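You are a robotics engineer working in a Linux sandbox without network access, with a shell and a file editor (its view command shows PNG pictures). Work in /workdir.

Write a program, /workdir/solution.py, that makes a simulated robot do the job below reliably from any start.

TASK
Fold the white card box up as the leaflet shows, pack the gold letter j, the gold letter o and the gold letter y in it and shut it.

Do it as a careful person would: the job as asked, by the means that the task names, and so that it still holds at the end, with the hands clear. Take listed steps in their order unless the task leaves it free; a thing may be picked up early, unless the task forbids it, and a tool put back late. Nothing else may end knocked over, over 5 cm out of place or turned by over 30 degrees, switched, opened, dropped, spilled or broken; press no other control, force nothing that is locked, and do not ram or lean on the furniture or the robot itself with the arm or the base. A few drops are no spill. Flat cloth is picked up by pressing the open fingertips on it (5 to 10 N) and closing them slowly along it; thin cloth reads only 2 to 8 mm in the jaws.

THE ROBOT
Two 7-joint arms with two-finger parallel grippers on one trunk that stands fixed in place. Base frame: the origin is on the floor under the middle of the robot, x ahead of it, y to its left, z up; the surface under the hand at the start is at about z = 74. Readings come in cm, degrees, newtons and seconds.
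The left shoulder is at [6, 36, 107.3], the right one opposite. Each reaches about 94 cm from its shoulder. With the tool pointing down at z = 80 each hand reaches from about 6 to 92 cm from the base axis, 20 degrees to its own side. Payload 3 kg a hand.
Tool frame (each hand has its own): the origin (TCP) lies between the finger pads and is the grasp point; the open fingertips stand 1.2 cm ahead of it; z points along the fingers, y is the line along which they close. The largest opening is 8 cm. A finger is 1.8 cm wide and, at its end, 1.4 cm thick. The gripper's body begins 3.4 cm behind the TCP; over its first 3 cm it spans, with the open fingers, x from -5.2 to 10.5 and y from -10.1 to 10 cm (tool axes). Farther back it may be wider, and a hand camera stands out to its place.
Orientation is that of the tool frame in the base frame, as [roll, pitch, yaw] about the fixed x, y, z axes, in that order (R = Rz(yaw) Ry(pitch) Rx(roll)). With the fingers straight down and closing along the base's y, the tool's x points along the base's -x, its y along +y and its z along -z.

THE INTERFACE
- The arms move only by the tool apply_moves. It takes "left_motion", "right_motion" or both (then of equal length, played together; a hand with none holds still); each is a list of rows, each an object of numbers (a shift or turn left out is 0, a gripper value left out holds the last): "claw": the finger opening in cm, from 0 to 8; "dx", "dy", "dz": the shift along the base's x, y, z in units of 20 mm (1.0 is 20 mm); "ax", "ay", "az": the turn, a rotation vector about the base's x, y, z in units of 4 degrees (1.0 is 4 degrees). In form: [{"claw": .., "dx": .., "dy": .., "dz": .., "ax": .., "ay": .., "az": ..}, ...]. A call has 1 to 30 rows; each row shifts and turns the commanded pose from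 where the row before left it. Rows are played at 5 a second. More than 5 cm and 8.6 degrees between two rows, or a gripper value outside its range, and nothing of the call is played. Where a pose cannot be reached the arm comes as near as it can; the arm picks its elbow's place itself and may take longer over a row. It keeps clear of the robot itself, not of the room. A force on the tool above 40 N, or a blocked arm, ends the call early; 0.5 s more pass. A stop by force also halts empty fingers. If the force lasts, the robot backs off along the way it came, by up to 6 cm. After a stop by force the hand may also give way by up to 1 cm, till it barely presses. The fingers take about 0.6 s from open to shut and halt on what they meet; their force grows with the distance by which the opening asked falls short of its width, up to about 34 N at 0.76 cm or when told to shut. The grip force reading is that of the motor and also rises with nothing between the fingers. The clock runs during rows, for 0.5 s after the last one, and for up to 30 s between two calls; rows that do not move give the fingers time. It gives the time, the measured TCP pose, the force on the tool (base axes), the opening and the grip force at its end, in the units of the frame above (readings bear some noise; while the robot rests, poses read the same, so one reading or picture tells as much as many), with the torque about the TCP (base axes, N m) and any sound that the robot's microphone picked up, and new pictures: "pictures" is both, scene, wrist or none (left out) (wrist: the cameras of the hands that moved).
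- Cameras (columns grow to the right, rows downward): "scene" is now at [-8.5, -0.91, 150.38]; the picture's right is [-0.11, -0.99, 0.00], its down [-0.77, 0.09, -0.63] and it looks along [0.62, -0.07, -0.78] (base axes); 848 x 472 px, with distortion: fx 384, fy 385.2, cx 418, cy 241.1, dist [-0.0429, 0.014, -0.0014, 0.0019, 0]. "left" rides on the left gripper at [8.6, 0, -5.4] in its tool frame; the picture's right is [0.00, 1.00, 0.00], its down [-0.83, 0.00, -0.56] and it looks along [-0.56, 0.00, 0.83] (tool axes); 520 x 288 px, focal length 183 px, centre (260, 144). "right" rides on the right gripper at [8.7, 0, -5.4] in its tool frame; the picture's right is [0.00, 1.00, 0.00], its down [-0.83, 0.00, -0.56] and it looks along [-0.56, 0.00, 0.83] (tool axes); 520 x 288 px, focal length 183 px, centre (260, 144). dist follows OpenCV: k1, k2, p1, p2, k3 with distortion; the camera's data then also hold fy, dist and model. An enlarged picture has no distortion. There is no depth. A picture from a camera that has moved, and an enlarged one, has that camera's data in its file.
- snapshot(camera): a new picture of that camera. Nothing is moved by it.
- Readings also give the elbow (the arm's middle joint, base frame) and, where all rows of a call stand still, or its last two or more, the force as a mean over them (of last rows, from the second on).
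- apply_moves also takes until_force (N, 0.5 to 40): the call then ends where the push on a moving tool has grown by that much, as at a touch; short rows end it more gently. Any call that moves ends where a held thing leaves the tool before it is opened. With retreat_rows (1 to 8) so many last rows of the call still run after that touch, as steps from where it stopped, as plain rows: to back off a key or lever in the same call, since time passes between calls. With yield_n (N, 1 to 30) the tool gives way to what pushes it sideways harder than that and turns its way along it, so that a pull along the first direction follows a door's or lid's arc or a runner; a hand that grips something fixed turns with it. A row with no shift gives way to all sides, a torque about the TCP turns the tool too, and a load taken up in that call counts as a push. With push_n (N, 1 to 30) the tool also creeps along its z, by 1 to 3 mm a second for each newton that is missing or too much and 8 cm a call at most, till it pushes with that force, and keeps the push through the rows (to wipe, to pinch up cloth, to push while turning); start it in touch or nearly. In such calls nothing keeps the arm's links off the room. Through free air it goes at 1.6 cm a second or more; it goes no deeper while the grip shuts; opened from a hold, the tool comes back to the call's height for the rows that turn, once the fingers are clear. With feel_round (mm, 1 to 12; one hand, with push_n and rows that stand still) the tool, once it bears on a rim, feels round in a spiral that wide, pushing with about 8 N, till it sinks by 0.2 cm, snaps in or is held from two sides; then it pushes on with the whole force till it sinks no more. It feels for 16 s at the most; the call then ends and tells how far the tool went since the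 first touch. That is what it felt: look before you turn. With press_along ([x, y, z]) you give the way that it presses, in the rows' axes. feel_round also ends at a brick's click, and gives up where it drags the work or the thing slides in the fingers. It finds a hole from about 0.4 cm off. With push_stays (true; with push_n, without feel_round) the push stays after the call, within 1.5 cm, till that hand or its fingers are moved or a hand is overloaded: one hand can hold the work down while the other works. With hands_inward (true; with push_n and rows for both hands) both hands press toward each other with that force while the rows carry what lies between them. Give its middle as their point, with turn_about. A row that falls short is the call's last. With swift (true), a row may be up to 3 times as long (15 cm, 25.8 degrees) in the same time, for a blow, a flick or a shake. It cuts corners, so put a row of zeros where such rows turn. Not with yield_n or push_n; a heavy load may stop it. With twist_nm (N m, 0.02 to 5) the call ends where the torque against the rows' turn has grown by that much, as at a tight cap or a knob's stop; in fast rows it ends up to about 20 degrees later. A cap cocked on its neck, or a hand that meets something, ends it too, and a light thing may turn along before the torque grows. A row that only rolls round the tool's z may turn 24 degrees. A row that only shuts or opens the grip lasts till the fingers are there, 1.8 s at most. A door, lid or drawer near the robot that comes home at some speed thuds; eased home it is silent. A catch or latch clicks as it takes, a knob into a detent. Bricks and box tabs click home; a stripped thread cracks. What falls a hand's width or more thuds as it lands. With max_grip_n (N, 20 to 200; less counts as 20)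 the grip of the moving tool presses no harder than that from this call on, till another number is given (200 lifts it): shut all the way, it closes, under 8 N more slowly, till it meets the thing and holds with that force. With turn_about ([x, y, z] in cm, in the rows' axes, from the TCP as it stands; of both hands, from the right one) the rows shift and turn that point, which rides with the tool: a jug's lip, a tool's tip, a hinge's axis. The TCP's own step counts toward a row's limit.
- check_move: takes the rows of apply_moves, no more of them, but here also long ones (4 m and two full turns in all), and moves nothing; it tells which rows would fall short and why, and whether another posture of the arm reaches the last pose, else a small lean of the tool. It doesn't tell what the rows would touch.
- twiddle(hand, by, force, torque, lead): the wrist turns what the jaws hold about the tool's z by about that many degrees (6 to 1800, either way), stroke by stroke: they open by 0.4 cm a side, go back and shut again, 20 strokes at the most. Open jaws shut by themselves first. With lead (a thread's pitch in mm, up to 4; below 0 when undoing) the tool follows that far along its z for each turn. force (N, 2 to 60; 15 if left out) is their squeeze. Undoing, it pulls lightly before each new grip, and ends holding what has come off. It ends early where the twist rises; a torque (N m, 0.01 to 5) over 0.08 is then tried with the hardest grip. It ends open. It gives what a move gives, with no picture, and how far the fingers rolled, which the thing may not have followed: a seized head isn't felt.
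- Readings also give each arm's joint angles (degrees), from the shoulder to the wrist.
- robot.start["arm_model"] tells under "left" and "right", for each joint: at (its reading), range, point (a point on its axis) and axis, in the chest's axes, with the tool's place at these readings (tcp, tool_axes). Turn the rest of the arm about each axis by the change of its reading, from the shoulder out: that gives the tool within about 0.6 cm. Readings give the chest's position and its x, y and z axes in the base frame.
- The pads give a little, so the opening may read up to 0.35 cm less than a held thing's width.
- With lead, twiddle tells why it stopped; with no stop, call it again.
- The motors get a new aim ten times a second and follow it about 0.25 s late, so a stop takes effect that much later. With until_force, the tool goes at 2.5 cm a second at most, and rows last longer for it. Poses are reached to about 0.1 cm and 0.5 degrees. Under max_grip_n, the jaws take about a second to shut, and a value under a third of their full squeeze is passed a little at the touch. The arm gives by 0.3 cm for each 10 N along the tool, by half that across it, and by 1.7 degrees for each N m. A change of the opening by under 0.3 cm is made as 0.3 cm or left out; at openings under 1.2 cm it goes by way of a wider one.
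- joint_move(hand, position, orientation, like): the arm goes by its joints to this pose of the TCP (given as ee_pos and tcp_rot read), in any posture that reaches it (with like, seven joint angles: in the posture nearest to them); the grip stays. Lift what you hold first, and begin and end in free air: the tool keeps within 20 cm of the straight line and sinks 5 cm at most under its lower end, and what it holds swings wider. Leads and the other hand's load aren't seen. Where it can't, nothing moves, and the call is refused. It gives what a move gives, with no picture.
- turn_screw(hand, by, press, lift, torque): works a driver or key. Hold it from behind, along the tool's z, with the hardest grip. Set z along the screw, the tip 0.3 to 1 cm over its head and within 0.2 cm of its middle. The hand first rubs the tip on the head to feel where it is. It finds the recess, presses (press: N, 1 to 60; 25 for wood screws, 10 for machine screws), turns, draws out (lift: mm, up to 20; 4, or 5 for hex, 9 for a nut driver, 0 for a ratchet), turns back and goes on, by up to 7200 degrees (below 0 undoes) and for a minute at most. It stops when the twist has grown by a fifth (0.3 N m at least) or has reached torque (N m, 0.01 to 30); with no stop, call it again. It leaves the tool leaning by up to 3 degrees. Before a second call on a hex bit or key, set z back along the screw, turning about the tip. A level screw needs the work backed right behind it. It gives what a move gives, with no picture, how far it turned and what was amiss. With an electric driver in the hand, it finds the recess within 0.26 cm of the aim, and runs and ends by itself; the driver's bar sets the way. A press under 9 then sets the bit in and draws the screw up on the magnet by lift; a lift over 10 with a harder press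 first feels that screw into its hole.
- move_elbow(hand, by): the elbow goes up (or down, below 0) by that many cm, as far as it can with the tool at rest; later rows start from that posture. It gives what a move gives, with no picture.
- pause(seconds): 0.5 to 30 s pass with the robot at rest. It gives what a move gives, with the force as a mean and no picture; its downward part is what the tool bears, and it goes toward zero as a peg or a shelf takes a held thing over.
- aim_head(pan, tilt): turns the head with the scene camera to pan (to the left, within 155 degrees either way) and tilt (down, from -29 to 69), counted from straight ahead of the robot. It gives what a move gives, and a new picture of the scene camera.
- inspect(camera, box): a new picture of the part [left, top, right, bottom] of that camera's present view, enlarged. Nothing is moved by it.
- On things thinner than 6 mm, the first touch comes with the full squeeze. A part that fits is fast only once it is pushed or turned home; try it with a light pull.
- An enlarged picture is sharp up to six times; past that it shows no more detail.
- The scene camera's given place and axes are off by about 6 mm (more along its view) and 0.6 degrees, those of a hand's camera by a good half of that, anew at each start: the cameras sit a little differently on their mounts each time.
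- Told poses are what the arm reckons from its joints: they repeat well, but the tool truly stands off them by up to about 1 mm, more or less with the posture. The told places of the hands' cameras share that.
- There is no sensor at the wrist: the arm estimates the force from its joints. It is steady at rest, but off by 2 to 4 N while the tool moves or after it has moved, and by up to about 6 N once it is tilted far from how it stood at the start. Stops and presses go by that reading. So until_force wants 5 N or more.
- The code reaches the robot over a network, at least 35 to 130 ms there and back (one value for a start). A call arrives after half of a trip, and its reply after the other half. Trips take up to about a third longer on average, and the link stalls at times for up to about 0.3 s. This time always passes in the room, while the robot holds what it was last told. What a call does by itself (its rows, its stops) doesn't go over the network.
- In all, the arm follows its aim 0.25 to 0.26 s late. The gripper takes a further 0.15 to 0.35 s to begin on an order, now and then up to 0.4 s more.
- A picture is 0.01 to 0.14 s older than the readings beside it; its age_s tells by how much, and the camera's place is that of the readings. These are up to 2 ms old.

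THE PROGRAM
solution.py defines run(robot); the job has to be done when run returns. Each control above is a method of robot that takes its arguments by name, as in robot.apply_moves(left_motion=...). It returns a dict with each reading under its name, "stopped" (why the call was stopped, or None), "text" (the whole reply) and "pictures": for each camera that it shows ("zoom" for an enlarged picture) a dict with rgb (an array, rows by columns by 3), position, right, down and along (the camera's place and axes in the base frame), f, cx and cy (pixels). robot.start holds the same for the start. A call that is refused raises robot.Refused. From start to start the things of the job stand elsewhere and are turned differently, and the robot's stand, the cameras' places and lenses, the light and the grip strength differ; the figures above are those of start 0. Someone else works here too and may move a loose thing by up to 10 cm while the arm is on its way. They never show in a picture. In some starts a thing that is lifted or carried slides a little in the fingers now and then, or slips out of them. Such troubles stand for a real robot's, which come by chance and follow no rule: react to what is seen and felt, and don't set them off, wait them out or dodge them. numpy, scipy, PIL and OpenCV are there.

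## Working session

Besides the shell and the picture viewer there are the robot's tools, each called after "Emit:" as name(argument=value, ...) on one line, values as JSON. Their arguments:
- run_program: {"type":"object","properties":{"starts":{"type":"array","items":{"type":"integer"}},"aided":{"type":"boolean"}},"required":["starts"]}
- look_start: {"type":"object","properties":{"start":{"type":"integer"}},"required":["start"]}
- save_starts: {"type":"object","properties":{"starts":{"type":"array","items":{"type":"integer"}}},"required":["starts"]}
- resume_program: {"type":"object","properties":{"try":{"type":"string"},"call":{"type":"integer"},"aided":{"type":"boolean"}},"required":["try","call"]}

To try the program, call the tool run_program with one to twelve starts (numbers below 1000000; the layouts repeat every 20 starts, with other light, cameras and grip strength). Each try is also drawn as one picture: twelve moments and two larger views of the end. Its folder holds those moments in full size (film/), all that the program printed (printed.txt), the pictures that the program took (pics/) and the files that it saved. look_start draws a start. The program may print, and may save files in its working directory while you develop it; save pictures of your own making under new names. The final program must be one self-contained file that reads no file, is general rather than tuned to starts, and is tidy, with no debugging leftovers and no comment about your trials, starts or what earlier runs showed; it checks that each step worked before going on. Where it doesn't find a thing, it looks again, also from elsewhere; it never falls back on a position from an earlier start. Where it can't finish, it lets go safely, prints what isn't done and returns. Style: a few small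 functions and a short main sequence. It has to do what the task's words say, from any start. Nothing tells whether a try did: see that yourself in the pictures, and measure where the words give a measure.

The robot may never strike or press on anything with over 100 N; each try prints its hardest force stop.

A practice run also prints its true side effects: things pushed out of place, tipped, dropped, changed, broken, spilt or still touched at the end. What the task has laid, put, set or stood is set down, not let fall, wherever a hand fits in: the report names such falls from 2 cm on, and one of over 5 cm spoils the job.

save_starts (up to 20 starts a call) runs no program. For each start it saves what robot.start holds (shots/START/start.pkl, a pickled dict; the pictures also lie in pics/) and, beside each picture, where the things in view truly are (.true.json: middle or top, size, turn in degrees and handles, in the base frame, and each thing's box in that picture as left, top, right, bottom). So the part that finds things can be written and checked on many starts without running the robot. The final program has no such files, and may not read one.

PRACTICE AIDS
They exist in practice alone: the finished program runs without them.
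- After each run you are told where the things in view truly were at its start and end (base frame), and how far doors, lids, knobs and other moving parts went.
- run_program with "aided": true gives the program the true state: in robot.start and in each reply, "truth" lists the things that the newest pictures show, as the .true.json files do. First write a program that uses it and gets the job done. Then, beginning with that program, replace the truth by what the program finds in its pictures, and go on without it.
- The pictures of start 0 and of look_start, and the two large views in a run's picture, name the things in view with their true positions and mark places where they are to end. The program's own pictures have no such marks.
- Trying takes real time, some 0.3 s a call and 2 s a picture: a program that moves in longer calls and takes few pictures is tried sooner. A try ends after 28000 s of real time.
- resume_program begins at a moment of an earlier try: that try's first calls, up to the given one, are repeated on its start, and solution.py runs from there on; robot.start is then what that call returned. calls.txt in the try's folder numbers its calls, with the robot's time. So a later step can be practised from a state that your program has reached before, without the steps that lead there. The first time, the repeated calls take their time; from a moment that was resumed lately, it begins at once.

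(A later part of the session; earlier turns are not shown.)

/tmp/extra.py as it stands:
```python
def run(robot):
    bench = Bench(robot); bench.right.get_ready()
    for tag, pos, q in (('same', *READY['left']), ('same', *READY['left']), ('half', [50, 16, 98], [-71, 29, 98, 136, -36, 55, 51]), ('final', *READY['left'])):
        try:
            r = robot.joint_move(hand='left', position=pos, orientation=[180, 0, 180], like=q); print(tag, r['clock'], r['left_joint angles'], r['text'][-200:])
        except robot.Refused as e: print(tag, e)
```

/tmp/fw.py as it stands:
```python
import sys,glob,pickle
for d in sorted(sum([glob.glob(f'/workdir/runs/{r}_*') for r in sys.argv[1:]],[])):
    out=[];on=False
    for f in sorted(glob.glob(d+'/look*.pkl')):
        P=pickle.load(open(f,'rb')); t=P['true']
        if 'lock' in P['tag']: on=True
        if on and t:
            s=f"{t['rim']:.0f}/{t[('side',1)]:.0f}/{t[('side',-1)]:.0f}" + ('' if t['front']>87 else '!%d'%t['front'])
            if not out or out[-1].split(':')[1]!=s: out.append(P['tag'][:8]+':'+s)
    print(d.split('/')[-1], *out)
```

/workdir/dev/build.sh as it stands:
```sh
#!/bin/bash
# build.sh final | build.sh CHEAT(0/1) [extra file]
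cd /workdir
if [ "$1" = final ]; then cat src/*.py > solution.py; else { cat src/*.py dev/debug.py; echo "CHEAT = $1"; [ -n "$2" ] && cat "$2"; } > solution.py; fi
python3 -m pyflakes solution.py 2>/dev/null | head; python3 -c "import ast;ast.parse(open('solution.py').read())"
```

```bash
cd /workdir; sed -n 44,58p runs/084_start124/log.txt | cut -c1-250; sed -n 355,368p runs/084_start124/trace.txt | cut -c1-200; ls runs/084_start124/film; echo; sed -n '/shut_lid/{x;p;x;p;q};h' runs/083_start110/log.txt | cut -c1-200;  grep -n -B8 -A14 "swing_lid_over:9" runs/083_start110/trace.txt | cut -c1-220 | head -32; for r in runs/084_*; do echo $r $(awk '{for(i=1;i<=NF;i++) if($i ~ /^a-?[0-9]+$/) printf "%s ", substr($i,2)}' $r/log.txt | cut -c1-170); done
```

```text
347 t847 look a259 back=26 lid=8 mv 0.1,-0.1,0 err -0.09 0.04 -0.2  grip 1.13/3.5 carry_letter:1145 stopped in row 11 (left hand): the held thing left the tool; t
348 y None true 1.4,22.7,0.9,81 t0 yaw-90
349 y 1.1,22.8,78 true 1.4,22.7,0.9,81 t0 yaw-90
350 y 1.1,22.8,81 true 1.4,22.7,0.9,81 t0 yaw-90
351 y 1.5,22.8,84 true 1.4,22.7,0.9,81 t0 yaw-189
While packing the letter y: it slid in the fingers
361 t883 look a275 back=26 lid=8 mv 0.1,-0.0,0 err -0.06 0.08 -0.3  pick_letter:1129 stopped in row 8 (left hand): the held thing left the tool; th grip 1.09/4.3 carry_letter:1145 stopped in row 2 (left hand): the held thing left the tool; th
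362 y None true 1.7,22.8,0.9,84 t0 yaw-90
363 y 1.3,23.0,84 true 1.7,22.8,0.9,84 t0 yaw-90
364 y 1.3,23.0,84 true 1.7,22.8,0.9,84 t0 yaw-90
365 y 1.5,23.0,84 true 1.7,22.8,0.9,84 t0 yaw-78
374 y 4.6,-0.0,0 true 4.6,-0.1,1.2,2 t0 yaw-90 grip 4.94/7.0
375 t923 look a214 back=26 lid=8 mv 0.1,-0.1,0 err -0.06 0.05 -0.3 
404 t999 shut_lid a-316 back=88 lid=95 back=88 lid=95 mv 4.1,0.0,-5 err -4.86 -0.01 1.8 front:50/90 rim:44/82 inner:68/98 back:22/88 lid:-33/95 flap:61/85 wN:86/91 search -12.5,-1.0,1
While trying to lock front wall: stopped in row 14 (right hand): the force on the tool passed its limit at 56 N (the readings are from after the stop); the commanded pose is now the measured one
373 set_down:1161 l [56.82 -2.66 86.15] F[1 0 1] g7.64/0.0 q[-22  73  78 102 -76  75 -84]
374 picture_from:1091 l [53.59 -2.9  95.08] F[0 0 1] g8.0/0.0 q[-26  61  82 107 -63  76 -13]
375 park:495 l [53.17 11.1  97.07] F[0 1 1] g8.0/0.0 q[-56  64  93 126 -64  70 -21] r [ 54.39 -27.79 100.17] F[ 2  4 -1] g8.0/0.0 q[-83  54  99 132 -51  67 -48]
376 seat_tabs:702 l [53.35  4.03 85.81] F[-1  0  2] g5.21/0.0 q[-34  65  76 117 -73  68 -12]
377 seat_tabs:703 l [53.41  4.02 82.62] F[0 0 1] g3.2/0.1 q[-33  67  73 116 -75  65 -12]
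378 seat_tabs:703 l [53.44  3.98 82.07] F[0 0 2] g0.02/0.0 q[-33  68  72 116 -76  65 -11]
379 seat_tabs:704 l [53.44  3.98 82.04] F[-1 -1  8] g0.02/0.1 q[-33  68  72 116 -76  65 -11]
380 seat_tabs:705 l [53.43  4.21 84.87] F[0 0 1] g0.02/0.0 q[-34  65  75 117 -73  66 -12]
381 press_front:783 l [53.32  6.3  85.61] F[0 0 1] g8.0/0.0 q[-58  86  71 130 -74  28 -34]
382 press_front:784 l [53.3   6.33 82.35] F[-2  0  2] g8.0/0.1 q[-55  84  65 128 -72  22 -37]
383 press_front:784 l [53.36  6.37 81.38] F[-1  0  3] g8.0/0.1 q[-54  84  64 128 -72  21 -37]
384 press_front:785 l [53.4   6.43 81.13] F[-2  3 14] g8.0/0.1 q[-54  84  64 128 -72  21 -38]
385 swing_lid_over:929 r [ 54.51 -30.26  82.35] F[ 0 -2 -1] g8.0/0.1 q[-86  82  71 132 -52  45 -72]
386 swing_lid_over:930 r [ 53.93 -12.51  92.99] F[ 1 -1  0] g8.0/0.0 q[-68  74  80 135 -52  35 -48]
00_0s.png
01_52s.png
02_103s.png
03_219s.png
04_340s.png
05_525s.png
06_729s.png
07_902s.png
08_1049s.png
09_1197s.png
10_1292s.png
11_1366s.png

332 t808 look a252 back=13 lid=14 mv -0.1,-0.1,-0 err 0.13 0.15 0.3 rim:66/84 inner:101/96 flap:95/60 eNf:84/90
364 t895 shut_lid a90 back=88 lid=95 back=88 lid=95 mv 3.7,0.1,-3 err 0.02 -0.07 0.4 rim:59/84 inner:101/95 flap:95/85 wN:82/88 eNf:84/90 rF13@shut_lid:957 search -0.3,0.3,0
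318-334 seat_tabs:701 l [59.75 -6.94 82.8 ] F[ 0 -1  2] g2.47/0.0 q[ -7  69  65  87 -68  71 -27]
319-335 seat_tabs:701 l [59.73 -6.97 82.11] F[-1  0  1] g0.0/29.6 q[ -8  71  66  87 -69  71 -27]
320-336 seat_tabs:702 l [59.73 -7.   82.08] F[-2  0  6] g0.0/29.7 q[ -8  71  66  87 -69  71 -27]
321-337 seat_tabs:703 l [59.78 -6.9  84.95] F[ 1 -1  1] g0.0/29.8 q[ -8  68  67  88 -67  72 -28]
322-338 press_front:781 l [60.04 -5.68 85.64] F[-2  0 -1] g7.97/0.0 q[-33  88  74 105 -57  34 -50]
323-339 press_front:782 l [60.   -5.66 82.44] F[-2  0 -1] g7.97/0.1 q[-31  85  69 104 -50  29 -55]
324-340 press_front:782 l [60.05 -5.61 81.41] F[-2  1 -1] g7.97/0.1 q[-30  85  67 104 -49  28 -56]
325-341 press_front:783 l [60.17 -5.48 81.04] F[-4  5 14] g7.97/0.0 q[-30  86  67 103 -48  28 -57]
326:342 swing_lid_over:927 r [ 54.57 -41.82  82.31] F[0 0 2] g8.01/0.0 q[-99  82  71 130 -50  48 -74]
327:343 swing_lid_over:928 r [ 57.24 -24.24  92.94] F[1 0 1] g8.01/0.0 q[-82  74  81 136 -50  38 -51]
328:344 swing_lid_over:929 r [ 57.26 -24.28  82.65] F[1 0 2] g8.01/0.0 q[-76  78  67 132 -57  30 -54]
329:345 swing_lid_over:930 r [ 58.63 -17.54  86.11] F[ 1 -1  2] g8.01/0.1 q[-61  62  70 129 -57  32 -31]
330:346 swing_lid_over:930 r [ 57.84 -20.71  84.15] F[2 2 2] g8.01/0.0 q[-57  49  61 133 -34  20  34]
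331-347 shut_lid:948 l [60.52 -1.7  81.44] F[-3  1 -2] g7.97/0.0 q[-34  82  66 108 -44  28 -61]
332-348 shut_lid:951 l [60.58 -1.87 90.58] F[ 0  2 -1] g7.97/0.1 q[-31  63  70 108 -43  41 -48]
333-349 shut_lid:952 r [ 57.97 -20.05  82.65] F[ 0 -1  1] g8.01/0.0 q[-54  50  59 132 -36  19  36]
334-350 shut_lid:953 l [59.77 -7.17 84.96] F[-1  2  1] g7.97/0.0 q[-16  63  60 100 -47  41 -41]
335-351 shut_lid:954 l [59.87 -6.58 82.51] F[-1  1  0] g7.97/0.2 q[-16  64  58  99 -48  39 -42] r [ 57.98 -20.17  80.54] F[ 0 -3  4] g8.01/0.0 q[-52  52  55 131 -37  17  36]
336-352 shut_lid:956 l [60.46 -2.1  88.54] F[0 1 0] g7.97/0.0 q[-26  59  65 105 -45  44 -44]
337-353 shut_lid:957 r [ 57.87 -19.92  79.42] F[ 0  1 13] g8.01/0.2 q[-50  53  53 131 -38  15  35]
338-355 shut_lid:959 r [ 57.2  -23.84  86.13] F[1 1 0] g8.01/0.2 q[-66  49  67 136 -34  23  32]
339-356 park:494 r [ 57.2  -23.82  87.13] F[0 0 0] g8.01/0.0 q[-67  48  69 136 -34  24  32]
340-357 park:495 l [60.68 -0.79 97.14] F[0 0 0] g7.97/0.0 q[-23  48  69 100 -42  61 -41] r [ 54.93 -39.39 100.18] F[-1  1  0] g8.01/0.0 q[-96  54  99 132 -50  68 -51]
341-360 park:498 l [60.8  -0.81 97.15] F[0 0 0] g7.97/0.0 q[-28  68  86  98 -65  77 -32] r [ 54.85 -39.42 100.17] F[ 1  1 -1] g8.01/0.2 q[-92  72 102 130 -63  81 -43]
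342-364 park:495 l [64.93 -1.03 97.05] F[-2 -1  1] g7.97/0.1 q[-23  71  84  88 -65  79 -40] r [ 56.89 -39.26 100.02] F[ 0  0 -1] g8.01/0.0 q[-89  70 100 127 -63  80 -40]
runs/084_start120 217 234 227 233 224 230 252 257 295 332 346 295 290 266 300 277 349 326 318 345 293 316 326 53
runs/084_start121 216 214 215 220 202 203 230 270 268 350 322 296 274 293 306 351 341 370 357 390 387 393 59
runs/084_start122 213 205 211 241 215 214 231 254 266 313 327 272 243 220 243 320 291 342 332 362 306 22
runs/084_start123 206 203 187 194 176 155 187 237 252 292 298 225 229 209 220 224 275 230 290 236 313 300 258 76
runs/084_start124 200 181 177 188 161 137 198 237 242 273 280 227 177 214 223 221 265 277 271 245 256 275 269 259 275 214 -316 -352 -238 -304 -343 -337 -245 -258 -366 -270 -346 -348 -303 -
runs/084_start125 219 210 208 232 197 220 232 268 301 345 340 214 192 280 297 272 289 302 317 253 226 272 267 236 48
runs/084_start126 233 242 250 257 188 210 222 244 289 315 348 225 262 348 352 332 368 383 370 403 310 338 259 129
runs/084_start127 245 232 236 265 238 268 265 284 304 342 347 299 322 271 311 348 330 285 333 339 290 270 48
runs/084_start131 241 247 242 261 230 238 263 260 293 308 342 290 284 340 352 365 387 388 440 385 370 345 369 275 53
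runs/084_start134 211 221 206 190 184 184 234 259 279 310 324 296 207 248 203 291 359 303 318 331 314 336 302 57
runs/084_start135 213 221 218 211 242 191 204 246 259 321 323 251 249 308 328 350 352 350 373 363 371 322 314 258 63
runs/084_start138 208 212 211 244 192 205 206 242 280 302 317 267 266 278 295 322 357 328 418 376 367 329 374 343 285 67
```

```bash
cd /workdir; cp /tmp/fw.py dev/fw.py; python3 dev/fw.py 083 084 | cut -c1-330; for r in runs/084_*; do echo $r $(grep -c "lock_front_wall:7[0-9][0-9]" $r/trace.txt) $(grep -m1 "lift_inner" $r/log.txt | cut -d' ' -f5-7) $(grep -m1 "raise_front" $r/log.txt | cut -d' ' -f5-7)  $(grep "lock_front_wall a" $r/log.txt | head -2| grep -o "lock_front_wall:[0-9]* heard[a-z:, ]*"); done; cat dev/res.py
```

```text
083_start109 lock_fro:80/90/89 fold_fla:81/90/89 raise_fo:82/90/89 shut_lid:82/90/90
083_start110 lock_fro:81/90/89 look:82/90/89 raise_li:84/90/89 shut_lid:84/90/90
083_start112 lock_fro:80/90/89 crease_w:79/90/89 crease_w:80/90/89 shut_lid:81/90/90
083_start113 lock_fro:86/91/89 fold_win:85/91/89 fold_win:84/91/89 fold_fla:83/90/89 crease_w:82/90/89 shut_lid:82/90/90
083_start116 lock_fro:89/90/89 look:88/90/89 raise_li:87/90/89 fold_win:86/90/89 fold_fla:85/90/89 crease_w:84/90/89 shut_lid:84/90/90
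083_start117 lock_fro:80/90/89 raise_li:81/90/89 fold_fla:80/90/89 crease_w:81/90/89 crease_w:81/89/89 shut_lid:82/90/90
083_start88 lock_fro:88/90/89 lock_fro:93/91/90 look:91/91/90 raise_li:90/90/90 fold_win:89/90/90 fold_win:88/90/90 crease_w:87/90/90 crease_w:86/90/90
083_start96 lock_fro:80/90/90 lock_fro:92/90/90 look:91/90/90 raise_li:90/90/90 fold_win:89/90/90 fold_fla:88/90/90 crease_w:87/90/90 look:86/90/90
084_start120 lock_fro:81/90/89 look:82/90/89 fold_fla:81/90/89 raise_fo:82/90/89 shut_lid:82/90/90
084_start121 lock_fro:86/90/89 fold_win:85/90/89 fold_win:84/90/89 crease_w:83/90/89 shut_lid:83/90/90
084_start122 lock_fro:80/90/90 raise_li:81/90/90 fold_fla:80/90/90 crease_w:80/90/89 shut_lid:80/90/90
084_start123 lock_fro:82/90/89 raise_fo:83/90/89 shut_lid:83/90/90
084_start124 lock_fro:80/90/89 shut_lid:82/90/90
084_start125 lock_fro:80/90/89 fold_win:79/90/89 raise_fo:80/90/89 shut_lid:81/90/90
084_start126 lock_fro:81/90/90 raise_li:81/90/89 fold_win:82/90/89 fold_win:81/90/89 crease_w:82/90/89 raise_fo:83/90/89 shut_lid:83/90/90
084_start127 lock_fro:86/90/89 fold_win:85/90/89 fold_win:84/90/89 crease_w:83/90/89 shut_lid:83/90/90
084_start131 lock_fro:79/91/89 raise_li:77/91/89 fold_win:75/91/89 look:74/91/89 fold_win:73/91/89 look:72/91/88 fold_fla:44/85/85!51 lock_fro:78/91/89 crease_w:77/91/89 crease_w:75/91/89 shut_lid:75/91/90
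084_start134 lock_fro:87/90/89 raise_li:86/90/89 look:85/90/89 fold_win:84/90/89 fold_fla:83/90/89 crease_w:82/90/89 shut_lid:82/90/90
084_start135 lock_fro:80/90/89 look:81/90/89 raise_fo:82/90/89 shut_lid:82/90/90
084_start138 lock_fro:79/91/89 raise_li:77/91/89 fold_win:76/90/89 look:74/90/89 fold_win:73/90/89 look:72/90/89 fold_fla:44/85/86!51 lock_fro:79/90/89 crease_w:78/90/89 crease_w:76/90/89 shut_lid:76/90/90
runs/084_start120 10 front=-0 rim=30 inner=5 front=43 rim=30 inner=4 lock_front_wall:726 heard: click, click
runs/084_start121 13 front=-0 rim=30 inner=4 front=43 rim=32 inner=2 lock_front_wall:724 heard: click, click
runs/084_start122 10 front=-0 rim=30 inner=6 front=43 rim=30 inner=4 lock_front_wall:726 heard: click, click
runs/084_start123 12 front=-0 rim=31 inner=3 front=44 rim=32 inner=2 lock_front_wall:725 heard: click, click
runs/084_start124 10 front=-0 rim=31 inner=4 front=43 rim=30 inner=3 lock_front_wall:726 heard: click, click
runs/084_start125 10 front=-0 rim=31 inner=4 front=45 rim=29 inner=4 lock_front_wall:726 heard: click, click
runs/084_start126 10 front=-0 rim=30 inner=7 front=44 rim=30 inner=5 lock_front_wall:726 heard: click, click
runs/084_start127 17 front=-0 rim=30 inner=5 front=38 rim=38 inner=4 lock_front_wall:724 heard: click, click
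runs/084_start131 33 front=-0 rim=7 inner=30 front=44 rim=10 inner=24 lock_front_wall:726 heard: click, click lock_front_wall:726 heard: click, click
runs/084_start134 19 front=-0 rim=31 inner=4 front=43 rim=31 inner=4 lock_front_wall:724 heard: click, click
runs/084_start135 10 front=0 rim=32 inner=4 front=44 rim=32 inner=2 lock_front_wall:726 heard: click, click
runs/084_start138 41 front=-0 rim=13 inner=22 front=44 rim=15 inner=21 lock_front_wall:726 heard: click, click lock_front_wall:726 heard: click, click
# res.py RUNFOLDER CALL [CHEAT] < body : builds solution.py that resumes with the bench state of that call
import sys,glob,pickle,re,subprocess,textwrap,numpy as np
sys.path.insert(0,'/workdir/dev')
d='/workdir/runs/'+sys.argv[1]; call=int(sys.argv[2]); cheat=sys.argv[3] if len(sys.argv)>3 else '0'
lines=[l for l in open(d+'/log.txt') if re.match(r'\d+ t\d+ ',l)]
looks=sorted(glob.glob(d+'/look*.pkl'))
i=max(k for k,l in enumerate(lines) if int(l.split()[0])<=call)
P=pickle.load(open(looks[i],'rb')); agreed=float(re.search(r' a(-?\d+)',lines[i])[1])
if 'white' in P: white=P['white']
else:
    import vis
    S=pickle.load(open(looks[0],'rb')); v=[vis.View(*v) for v in S['views'] if v[0]=='left'][0]
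    white=np.median(v.plan(S['shape'],np.arange(-6,7),np.arange(-6,7),0),axis=(1,2))
body=sys.stdin.read()
open('/tmp/extra.py','w').write(f'''
def show(bench, tag, *keys):
    bench.reply = {{**bench.reply}}
    r = bench.robot.snapshot(camera='scene')
    h = bench.left
    print(LOG['calls'], tag, *[f'{{short(k)}}={{TRUE.get(k, 0):.0f}}' for k in keys], 'L', np.round(h.pose().at, 2), np.round(h.reading('contact_force')).astype(int), 'g', h.reading('finger_gap'), h.reading('grasp_force'), *LOG['notes']); LOG['notes'].clear()
def run(robot):
    bench = Bench(robot); LOG['calls'] = {call}
    bench.shape = { {k:round(float(v),3) for k,v in P['shape'].items()} !r}
    bench.white = np.array({list(map(float,white))}); bench.agreed = {agreed}
    try:
{textwrap.indent(body,' '*8)}
    except (Trouble, robot.Refused) as trouble:
        print(f'Not finished: {{trouble}}')
''')
subprocess.run(['/workdir/dev/build.sh',cheat,'/tmp/extra.py']); print(lines[i][:80])
```

```bash
cd /workdir; grep "lock_front_wall:\|seat_tabs" runs/084_start131/trace.txt | cut -c1-110 | head -42; grep "lock_front_wall:" runs/084_start122/trace.txt | cut -c1-110; sed -n 716,730p dev/good_084.py | cut -c1-120
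```

```text
150 lock_front_wall:718 l [44.5  10.46 81.97] F[3 2 1] g4.81/0.1 q[ -64   79   71  143  -93   42 -101]
151 lock_front_wall:719 l [45.49 -3.06 81.4 ] F[0 6 4] g4.81/0.3 q[ -40   81   65  128 -100   25  -87]
152 lock_front_wall:720 l [45.45 -3.55 79.19] F[2 1 6] g3.01/5.6 q[-24  68  68 120 -80  56 -86]
153 lock_front_wall:721 l [45.51 -2.93 78.12] F[ 3 -1  1] g2.2/1.4 q[-23  68  67 120 -80  57 -86]
154 lock_front_wall:721 l [45.48 -2.94 77.89] F[2 2 7] g2.21/2.4 q[-23  68  67 120 -81  56 -86]
155 lock_front_wall:722 l [45.45 -2.43 77.77] F[0 7 5] g0.92/39.7 q[-23  68  67 120 -80  57 -86]
156 lock_front_wall:724 l [45.5  -2.38 77.78] F[ 3 -1  2] g1.21/4.4 q[-24  68  67 121 -81  56 -87]
157 lock_front_wall:725 l [45.48 -2.27 77.72] F[3 1 0] g0.9/40.4 q[-23  67  66 120 -80  57 -86]
158 lock_front_wall:726 l [45.41 -2.46 77.71] F[-1  8  4] g1.06/40.3 q[-16  66  66 114 -74  68 -87]
159 lock_front_wall:724 l [45.47 -2.37 77.76] F[-1  4 14] g1.28/5.4 q[-24  67  66 120 -80  56 -87]
160 lock_front_wall:725 l [45.49 -2.28 77.72] F[ 1  6 13] g0.92/39.9 q[-23  67  66 120 -80  56 -87]
161 lock_front_wall:726 l [45.46 -2.46 77.63] F[-3 11 14] g1.06/39.9 q[-16  66  66 114 -74  68 -87]
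162 lock_front_wall:724 l [45.44 -2.46 77.66] F[ 1  2 14] g1.31/1.6 q[-24  68  66 120 -80  55 -87]
163 lock_front_wall:725 l [45.44 -2.37 77.62] F[ 2  4 12] g0.94/39.2 q[-23  67  66 120 -80  56 -87]
164 lock_front_wall:726 l [45.42 -2.49 77.54] F[-3 12 13] g1.08/40.3 q[-16  66  66 114 -74  68 -87]
165 lock_front_wall:724 l [45.47 -2.44 77.55] F[ 1  2 12] g1.28/0.0 q[-24  68  66 121 -81  55 -87]
166 lock_front_wall:725 l [45.47 -2.39 77.53] F[ 1  2 12] g0.95/40.3 q[-24  68  66 120 -81  56 -87]
167 lock_front_wall:726 l [45.46 -2.51 77.51] F[-3 11 14] g1.06/39.7 q[-16  66  65 114 -74  67 -87]
168 lock_front_wall:729 l [45.49 -2.43 79.4 ] F[ 2  1 -1] g2.47/0.0 q[-23  66  68 120 -77  60 -87]
169 lock_front_wall:730 l [45.48 -2.34 85.11] F[ 1  1 -1] g2.47/0.0 q[-26  62  75 121 -72  64 -89]
172 seat_tabs:702 l [50.26 -3.02 85.81] F[0 1 0] g0.0/30.9 q[-20  55  68 114 -62  59  -8]
173 seat_tabs:703 l [50.25 -3.03 82.7 ] F[1 1 0] g0.0/31.1 q[-18  57  64 113 -64  56  -7]
174 seat_tabs:703 l [50.27 -3.08 82.17] F[1 1 0] g0.0/31.2 q[-18  57  63 113 -64  56  -6]
175 seat_tabs:704 l [50.28 -3.12 82.14] F[0 2 6] g0.0/31.2 q[-17  57  63 113 -65  56  -6]
176 seat_tabs:705 l [50.19 -3.07 85.01] F[ 0  1 -2] g0.0/30.8 q[-19  54  66 114 -62  57  -8]
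264 lock_front_wall:718 l [45.2  13.8  81.98] F[0 3 1] g4.75/0.1 q[ -71   82   72  144  -91   46 -110]
265 lock_front_wall:719 l [45.6   0.31 81.24] F[0 6 0] g4.77/0.7 q[-47  82  66 132 -96  27 -97]
266 lock_front_wall:720 l [45.62 -0.16 78.98] F[1 0 2] g3.2/0.6 q[-30  69  70 124 -83  57 -90]
267 lock_front_wall:721 l [45.67  0.27 77.79] F[2 0 0] g2.05/2.3 q[-29  69  68 124 -83  57 -90]
268 lock_front_wall:722 l [45.64  0.55 77.7 ] F[4 3 1] g0.92/39.8 q[-29  69  68 124 -83  58 -90]
269 lock_front_wall:724 l [45.6   0.74 77.77] F[ 3 -2 -1] g1.33/1.7 q[-30  69  68 124 -83  57 -90]
270 lock_front_wall:725 l [45.58  0.76 77.77] F[2 0 0] g0.92/39.1 q[-29  69  68 124 -83  58 -90]
271 lock_front_wall:726 l [45.53  0.59 77.77] F[ 0  6 -1] g1.08/39.8 q[-22  66  68 119 -77  69 -90]
272 lock_front_wall:724 l [45.62  0.63 77.59] F[-1  1  7] g1.35/0.3 q[-30  69  68 124 -84  57 -90]
273 lock_front_wall:725 l [45.61  0.77 77.59] F[ 0  3 10] g0.94/39.7 q[-29  69  68 124 -83  58 -90]
274 lock_front_wall:726 l [45.59  0.64 77.53] F[-2  9  9] g1.08/39.6 q[-22  66  67 119 -77  68 -90]
275 lock_front_wall:729 l [45.63  0.67 79.46] F[2 1 0] g2.48/0.1 q[-28  67  70 124 -80  62 -90]
276 lock_front_wall:730 l [45.56  0.73 85.23] F[2 0 0] g2.48/0.1 q[-32  63  78 125 -74  66 -92]
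279 seat_tabs:702 l [50.44 -0.1  85.96] F[0 0 0] g0.0/30.6 q[-26  56  71 117 -64  61 -10]
280 seat_tabs:703 l [50.39 -0.12 82.76] F[3 0 2] g0.0/31.5 q[-24  58  67 117 -67  58 -10]
281 seat_tabs:703 l [50.41 -0.18 82.19] F[2 1 2] g0.0/30.9 q[-24  58  66 116 -68  58 -10]
282 seat_tabs:704 l [50.42 -0.16 82.16] F[2 1 8] g0.0/30.4 q[-24  58  66 116 -68  57  -9]
150 lock_front_wall:718 l [45.29  3.75 81.86] F[0 1 0] g4.79/0.1 q[-50  76  70 136 -94  38 -91]
151 lock_front_wall:719 l [46.53 -9.69 81.24] F[-2  2  2] g4.79/0.4 q[ -28   81   65  119 -101   24  -80]
152 lock_front_wall:720 l [ 46.57 -10.28  79.07] F[ 0 -3  5] g3.3/1.5 q[-12  71  67 108 -77  58 -85]
153 lock_front_wall:721 l [46.7  -9.77 77.63] F[ 0 -2  4] g2.38/14.8 q[-12  71  65 108 -78  58 -85]
154 lock_front_wall:722 l [46.65 -9.26 77.73] F[-1  8 11] g1.29/33.9 q[-13  71  66 109 -78  57 -85]
155 lock_front_wall:724 l [46.65 -9.14 77.59] F[0 0 4] g1.29/1.0 q[-13  71  66 109 -79  58 -85]
156 lock_front_wall:725 l [46.65 -9.12 77.59] F[1 0 5] g0.92/40.8 q[-13  71  66 109 -78  59 -85]
157 lock_front_wall:726 l [46.59 -9.27 77.51] F[-1  7  3] g1.06/40.8 q[ -5  69  64 102 -72  70 -87]
158 lock_front_wall:729 l [46.59 -9.14 79.14] F[0 1 0] g2.48/0.0 q[-11  69  67 108 -76  63 -86]
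159 lock_front_wall:730 l [46.67 -9.12 85.07] F[0 0 0] g2.48/0.1 q[-14  66  73 109 -71  67 -87]
    hand, clicks = bench.left, bench.clicks
    hold_side(bench.right, FAR)
    hand.go(at(22.5, 12, 28, 4.8), at(22.5, 4.6, 28, 4.8))
    hand.go(at(19, 4.6, 28, 4.8), at(14, 3.7, 38, 4.8), at(11, 3.4, 40, 4.8), at(8.45, 3.6, 40, 4.8), step=1, hold=3)
    hand.go(at(8.45, 3.2, 30, 4.5), at(8.45, 3, 20, 4.2), at(8.45, 2.8, 10, 3.8), at(8.45, 2.4, 5, 3.2), step=1, hold=3)
    hand.go(at(8.45, 1.3, 4, 3.2), at(8.4, 1.3, 4, 2.2), step=1, hold=3)
    hand.go(at(8.35, 1.3, 4, 1.6).opened(0), step=1, hold=3)
    for height in (1.4, 0.85, 0.75, 0.7, 0.65, 0.6):
        hand.go(at(8.35, 1.3, 4, 1).opened(1.3), at(8.35, height, 4, 1).opened(1.3), step=0.2, hold=3)
        hand.go(at(8.35, height, 4, 1).opened(0), hold=6)
        hand.go(at(8.35, height, -3, 1).opened(0), at(8.45, height + 0.1, -10, 1.1).opened(0), step=0.2, hold=2)
        if bench.clicks > clicks:
            break
    hand.go(at(8.4, 1.5, -5, 1).opened(2.5), at(8.3, 3, 0, 0.9).opened(2.5), hold=1)
    hand.rise(10)
```

```bash
cd /workdir; sed -n 379,386p runs/084_start124/trace.txt | cut -c1-220; sed -n 396,406p runs/084_start124/calls.txt | cut -c1-150; ls runs/084_start124/pics | grep png | sed -n '/^0[89][0-9]\|^1[01]/p' | tr '\n' ' ' | cut -c1-900; echo; ls runs/083_start110/pics | grep png | tail -12 | tr '\n' ' '
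```

```text
398 shut_lid:961 r [ 53.94 -12.13  86.26] F[ 0  1 -2] g8.0/0.0 q[-52  49  66 135 -35  23  34]
399 park:494 r [ 53.99 -12.06  87.03] F[ 0 -1 -1] g8.0/0.0 q[-52  49  68 135 -34  25  34]
400 park:495 l [53.37 11.13 97.16] F[-1  1  0] g8.0/0.1 q[-57  48  89 128 -52  58 -28] r [ 54.44 -27.75 100.08] F[ 1  1 -2] g8.0/0.0 q[-83  54  99 132 -50  67 -48]
404 park:495 l [45.69 10.27 97.13] F[-1  1  1] g8.0/0.1 q[-60  68  99 137 -66  72 -16] r [ 44.37 -28.66 100.14] F[ 1  0 -1] g8.0/0.0 q[-94  75 110 148 -61  80 -33]
405 hold_side:643 r [62.29 -7.1  81.94] F[1 0 6] g4.0/0.0 q[-38  79  75 106 -78  61 -25]
406 back_off:427 r [62.3  -7.11 81.96] F[1 0 1] g6.0/0.1 q[-38  79  75 107 -78  61 -25]
407 back_off:428 r [62.27 -8.59 88.68] F[-1  1 -1] g6.0/0.1 q[-43  75  81 109 -73  66 -27]
408 back_off:427 l [45.7  10.27 97.12] F[0 1 1] g8.0/0.0 q[-60  68  99 137 -66  72 -16]
396 978.1 s apply_moves
397 981.7 s pause
398 983.0 s apply_moves
399 983.8 s apply_moves
400 987.0 s apply_moves
401 992.1 s joint_move
402 995.0 s joint_move
403 996.0 s aim_head
404 999.4 s apply_moves
405 1007.3 s apply_moves
406 1009.5 s apply_moves
090_left.png 090_right.png 105_left.png 105_right.png 119_left.png 119_right.png 

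370_left.png 371_left.png 380_left.png 381_left.png 381_right.png 408_left.png 408_right.png 411_left.png 411_right.png 414_scene.png 415_left.png 415_right.png 
```

```bash
cd /workdir; ls runs/084_start124/pics | grep png | tr '\n' ' ' | cut -c1-2500 | tail -c 1200
```

```text
.png 412_right.png 413_left.png 414_left.png 415_left.png 416_left.png 426_left.png 427_left.png 427_right.png 453_left.png 453_right.png 456_scene.png 457_left.png 457_right.png 463_left.png 463_right.png 466_scene.png 467_left.png 467_right.png 473_left.png 473_right.png 476_scene.png 477_left.png 477_right.png 483_left.png 483_right.png 486_scene.png 487_left.png 487_right.png 493_left.png 493_right.png 496_scene.png 497_left.png 497_right.png 502_left.png 502_right.png 505_scene.png 506_left.png 506_right.png 512_left.png 512_right.png 515_scene.png 516_left.png 516_right.png 522_left.png 522_right.png 525_scene.png 526_left.png 526_right.png 532_left.png 532_right.png 535_scene.png 536_left.png 536_right.png 542_left.png 542_right.png 545_scene.png 546_left.png 546_right.png 551_left.png 551_right.png 554_scene.png 555_left.png 555_right.png 561_left.png 561_right.png 564_scene.png 565_left.png 565_right.png 571_left.png 571_right.png 574_scene.png 575_left.png 575_right.png 581_left.png 581_right.png 584_scene.png 585_left.png 585_right.png 591_left.png 591_right.png 594_scene.png 595_left.png 595_right.png 600_left.png 600_right.png 603_scene.png 604_left.png 604_right.png 
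```

```bash
cd /workdir/runs/084_start124/pics; python3 -c "
from PIL import Image
ims=[Image.open(f) for f in ('427_left.png','427_right.png','453_left.png','453_right.png')]
W=Image.new('RGB',(1040,576))
for i,m in enumerate(ims): W.paste(m,((i%2)*520,(i//2)*288))
W.save('/tmp/m.png')"
```

```text
(no output)
```

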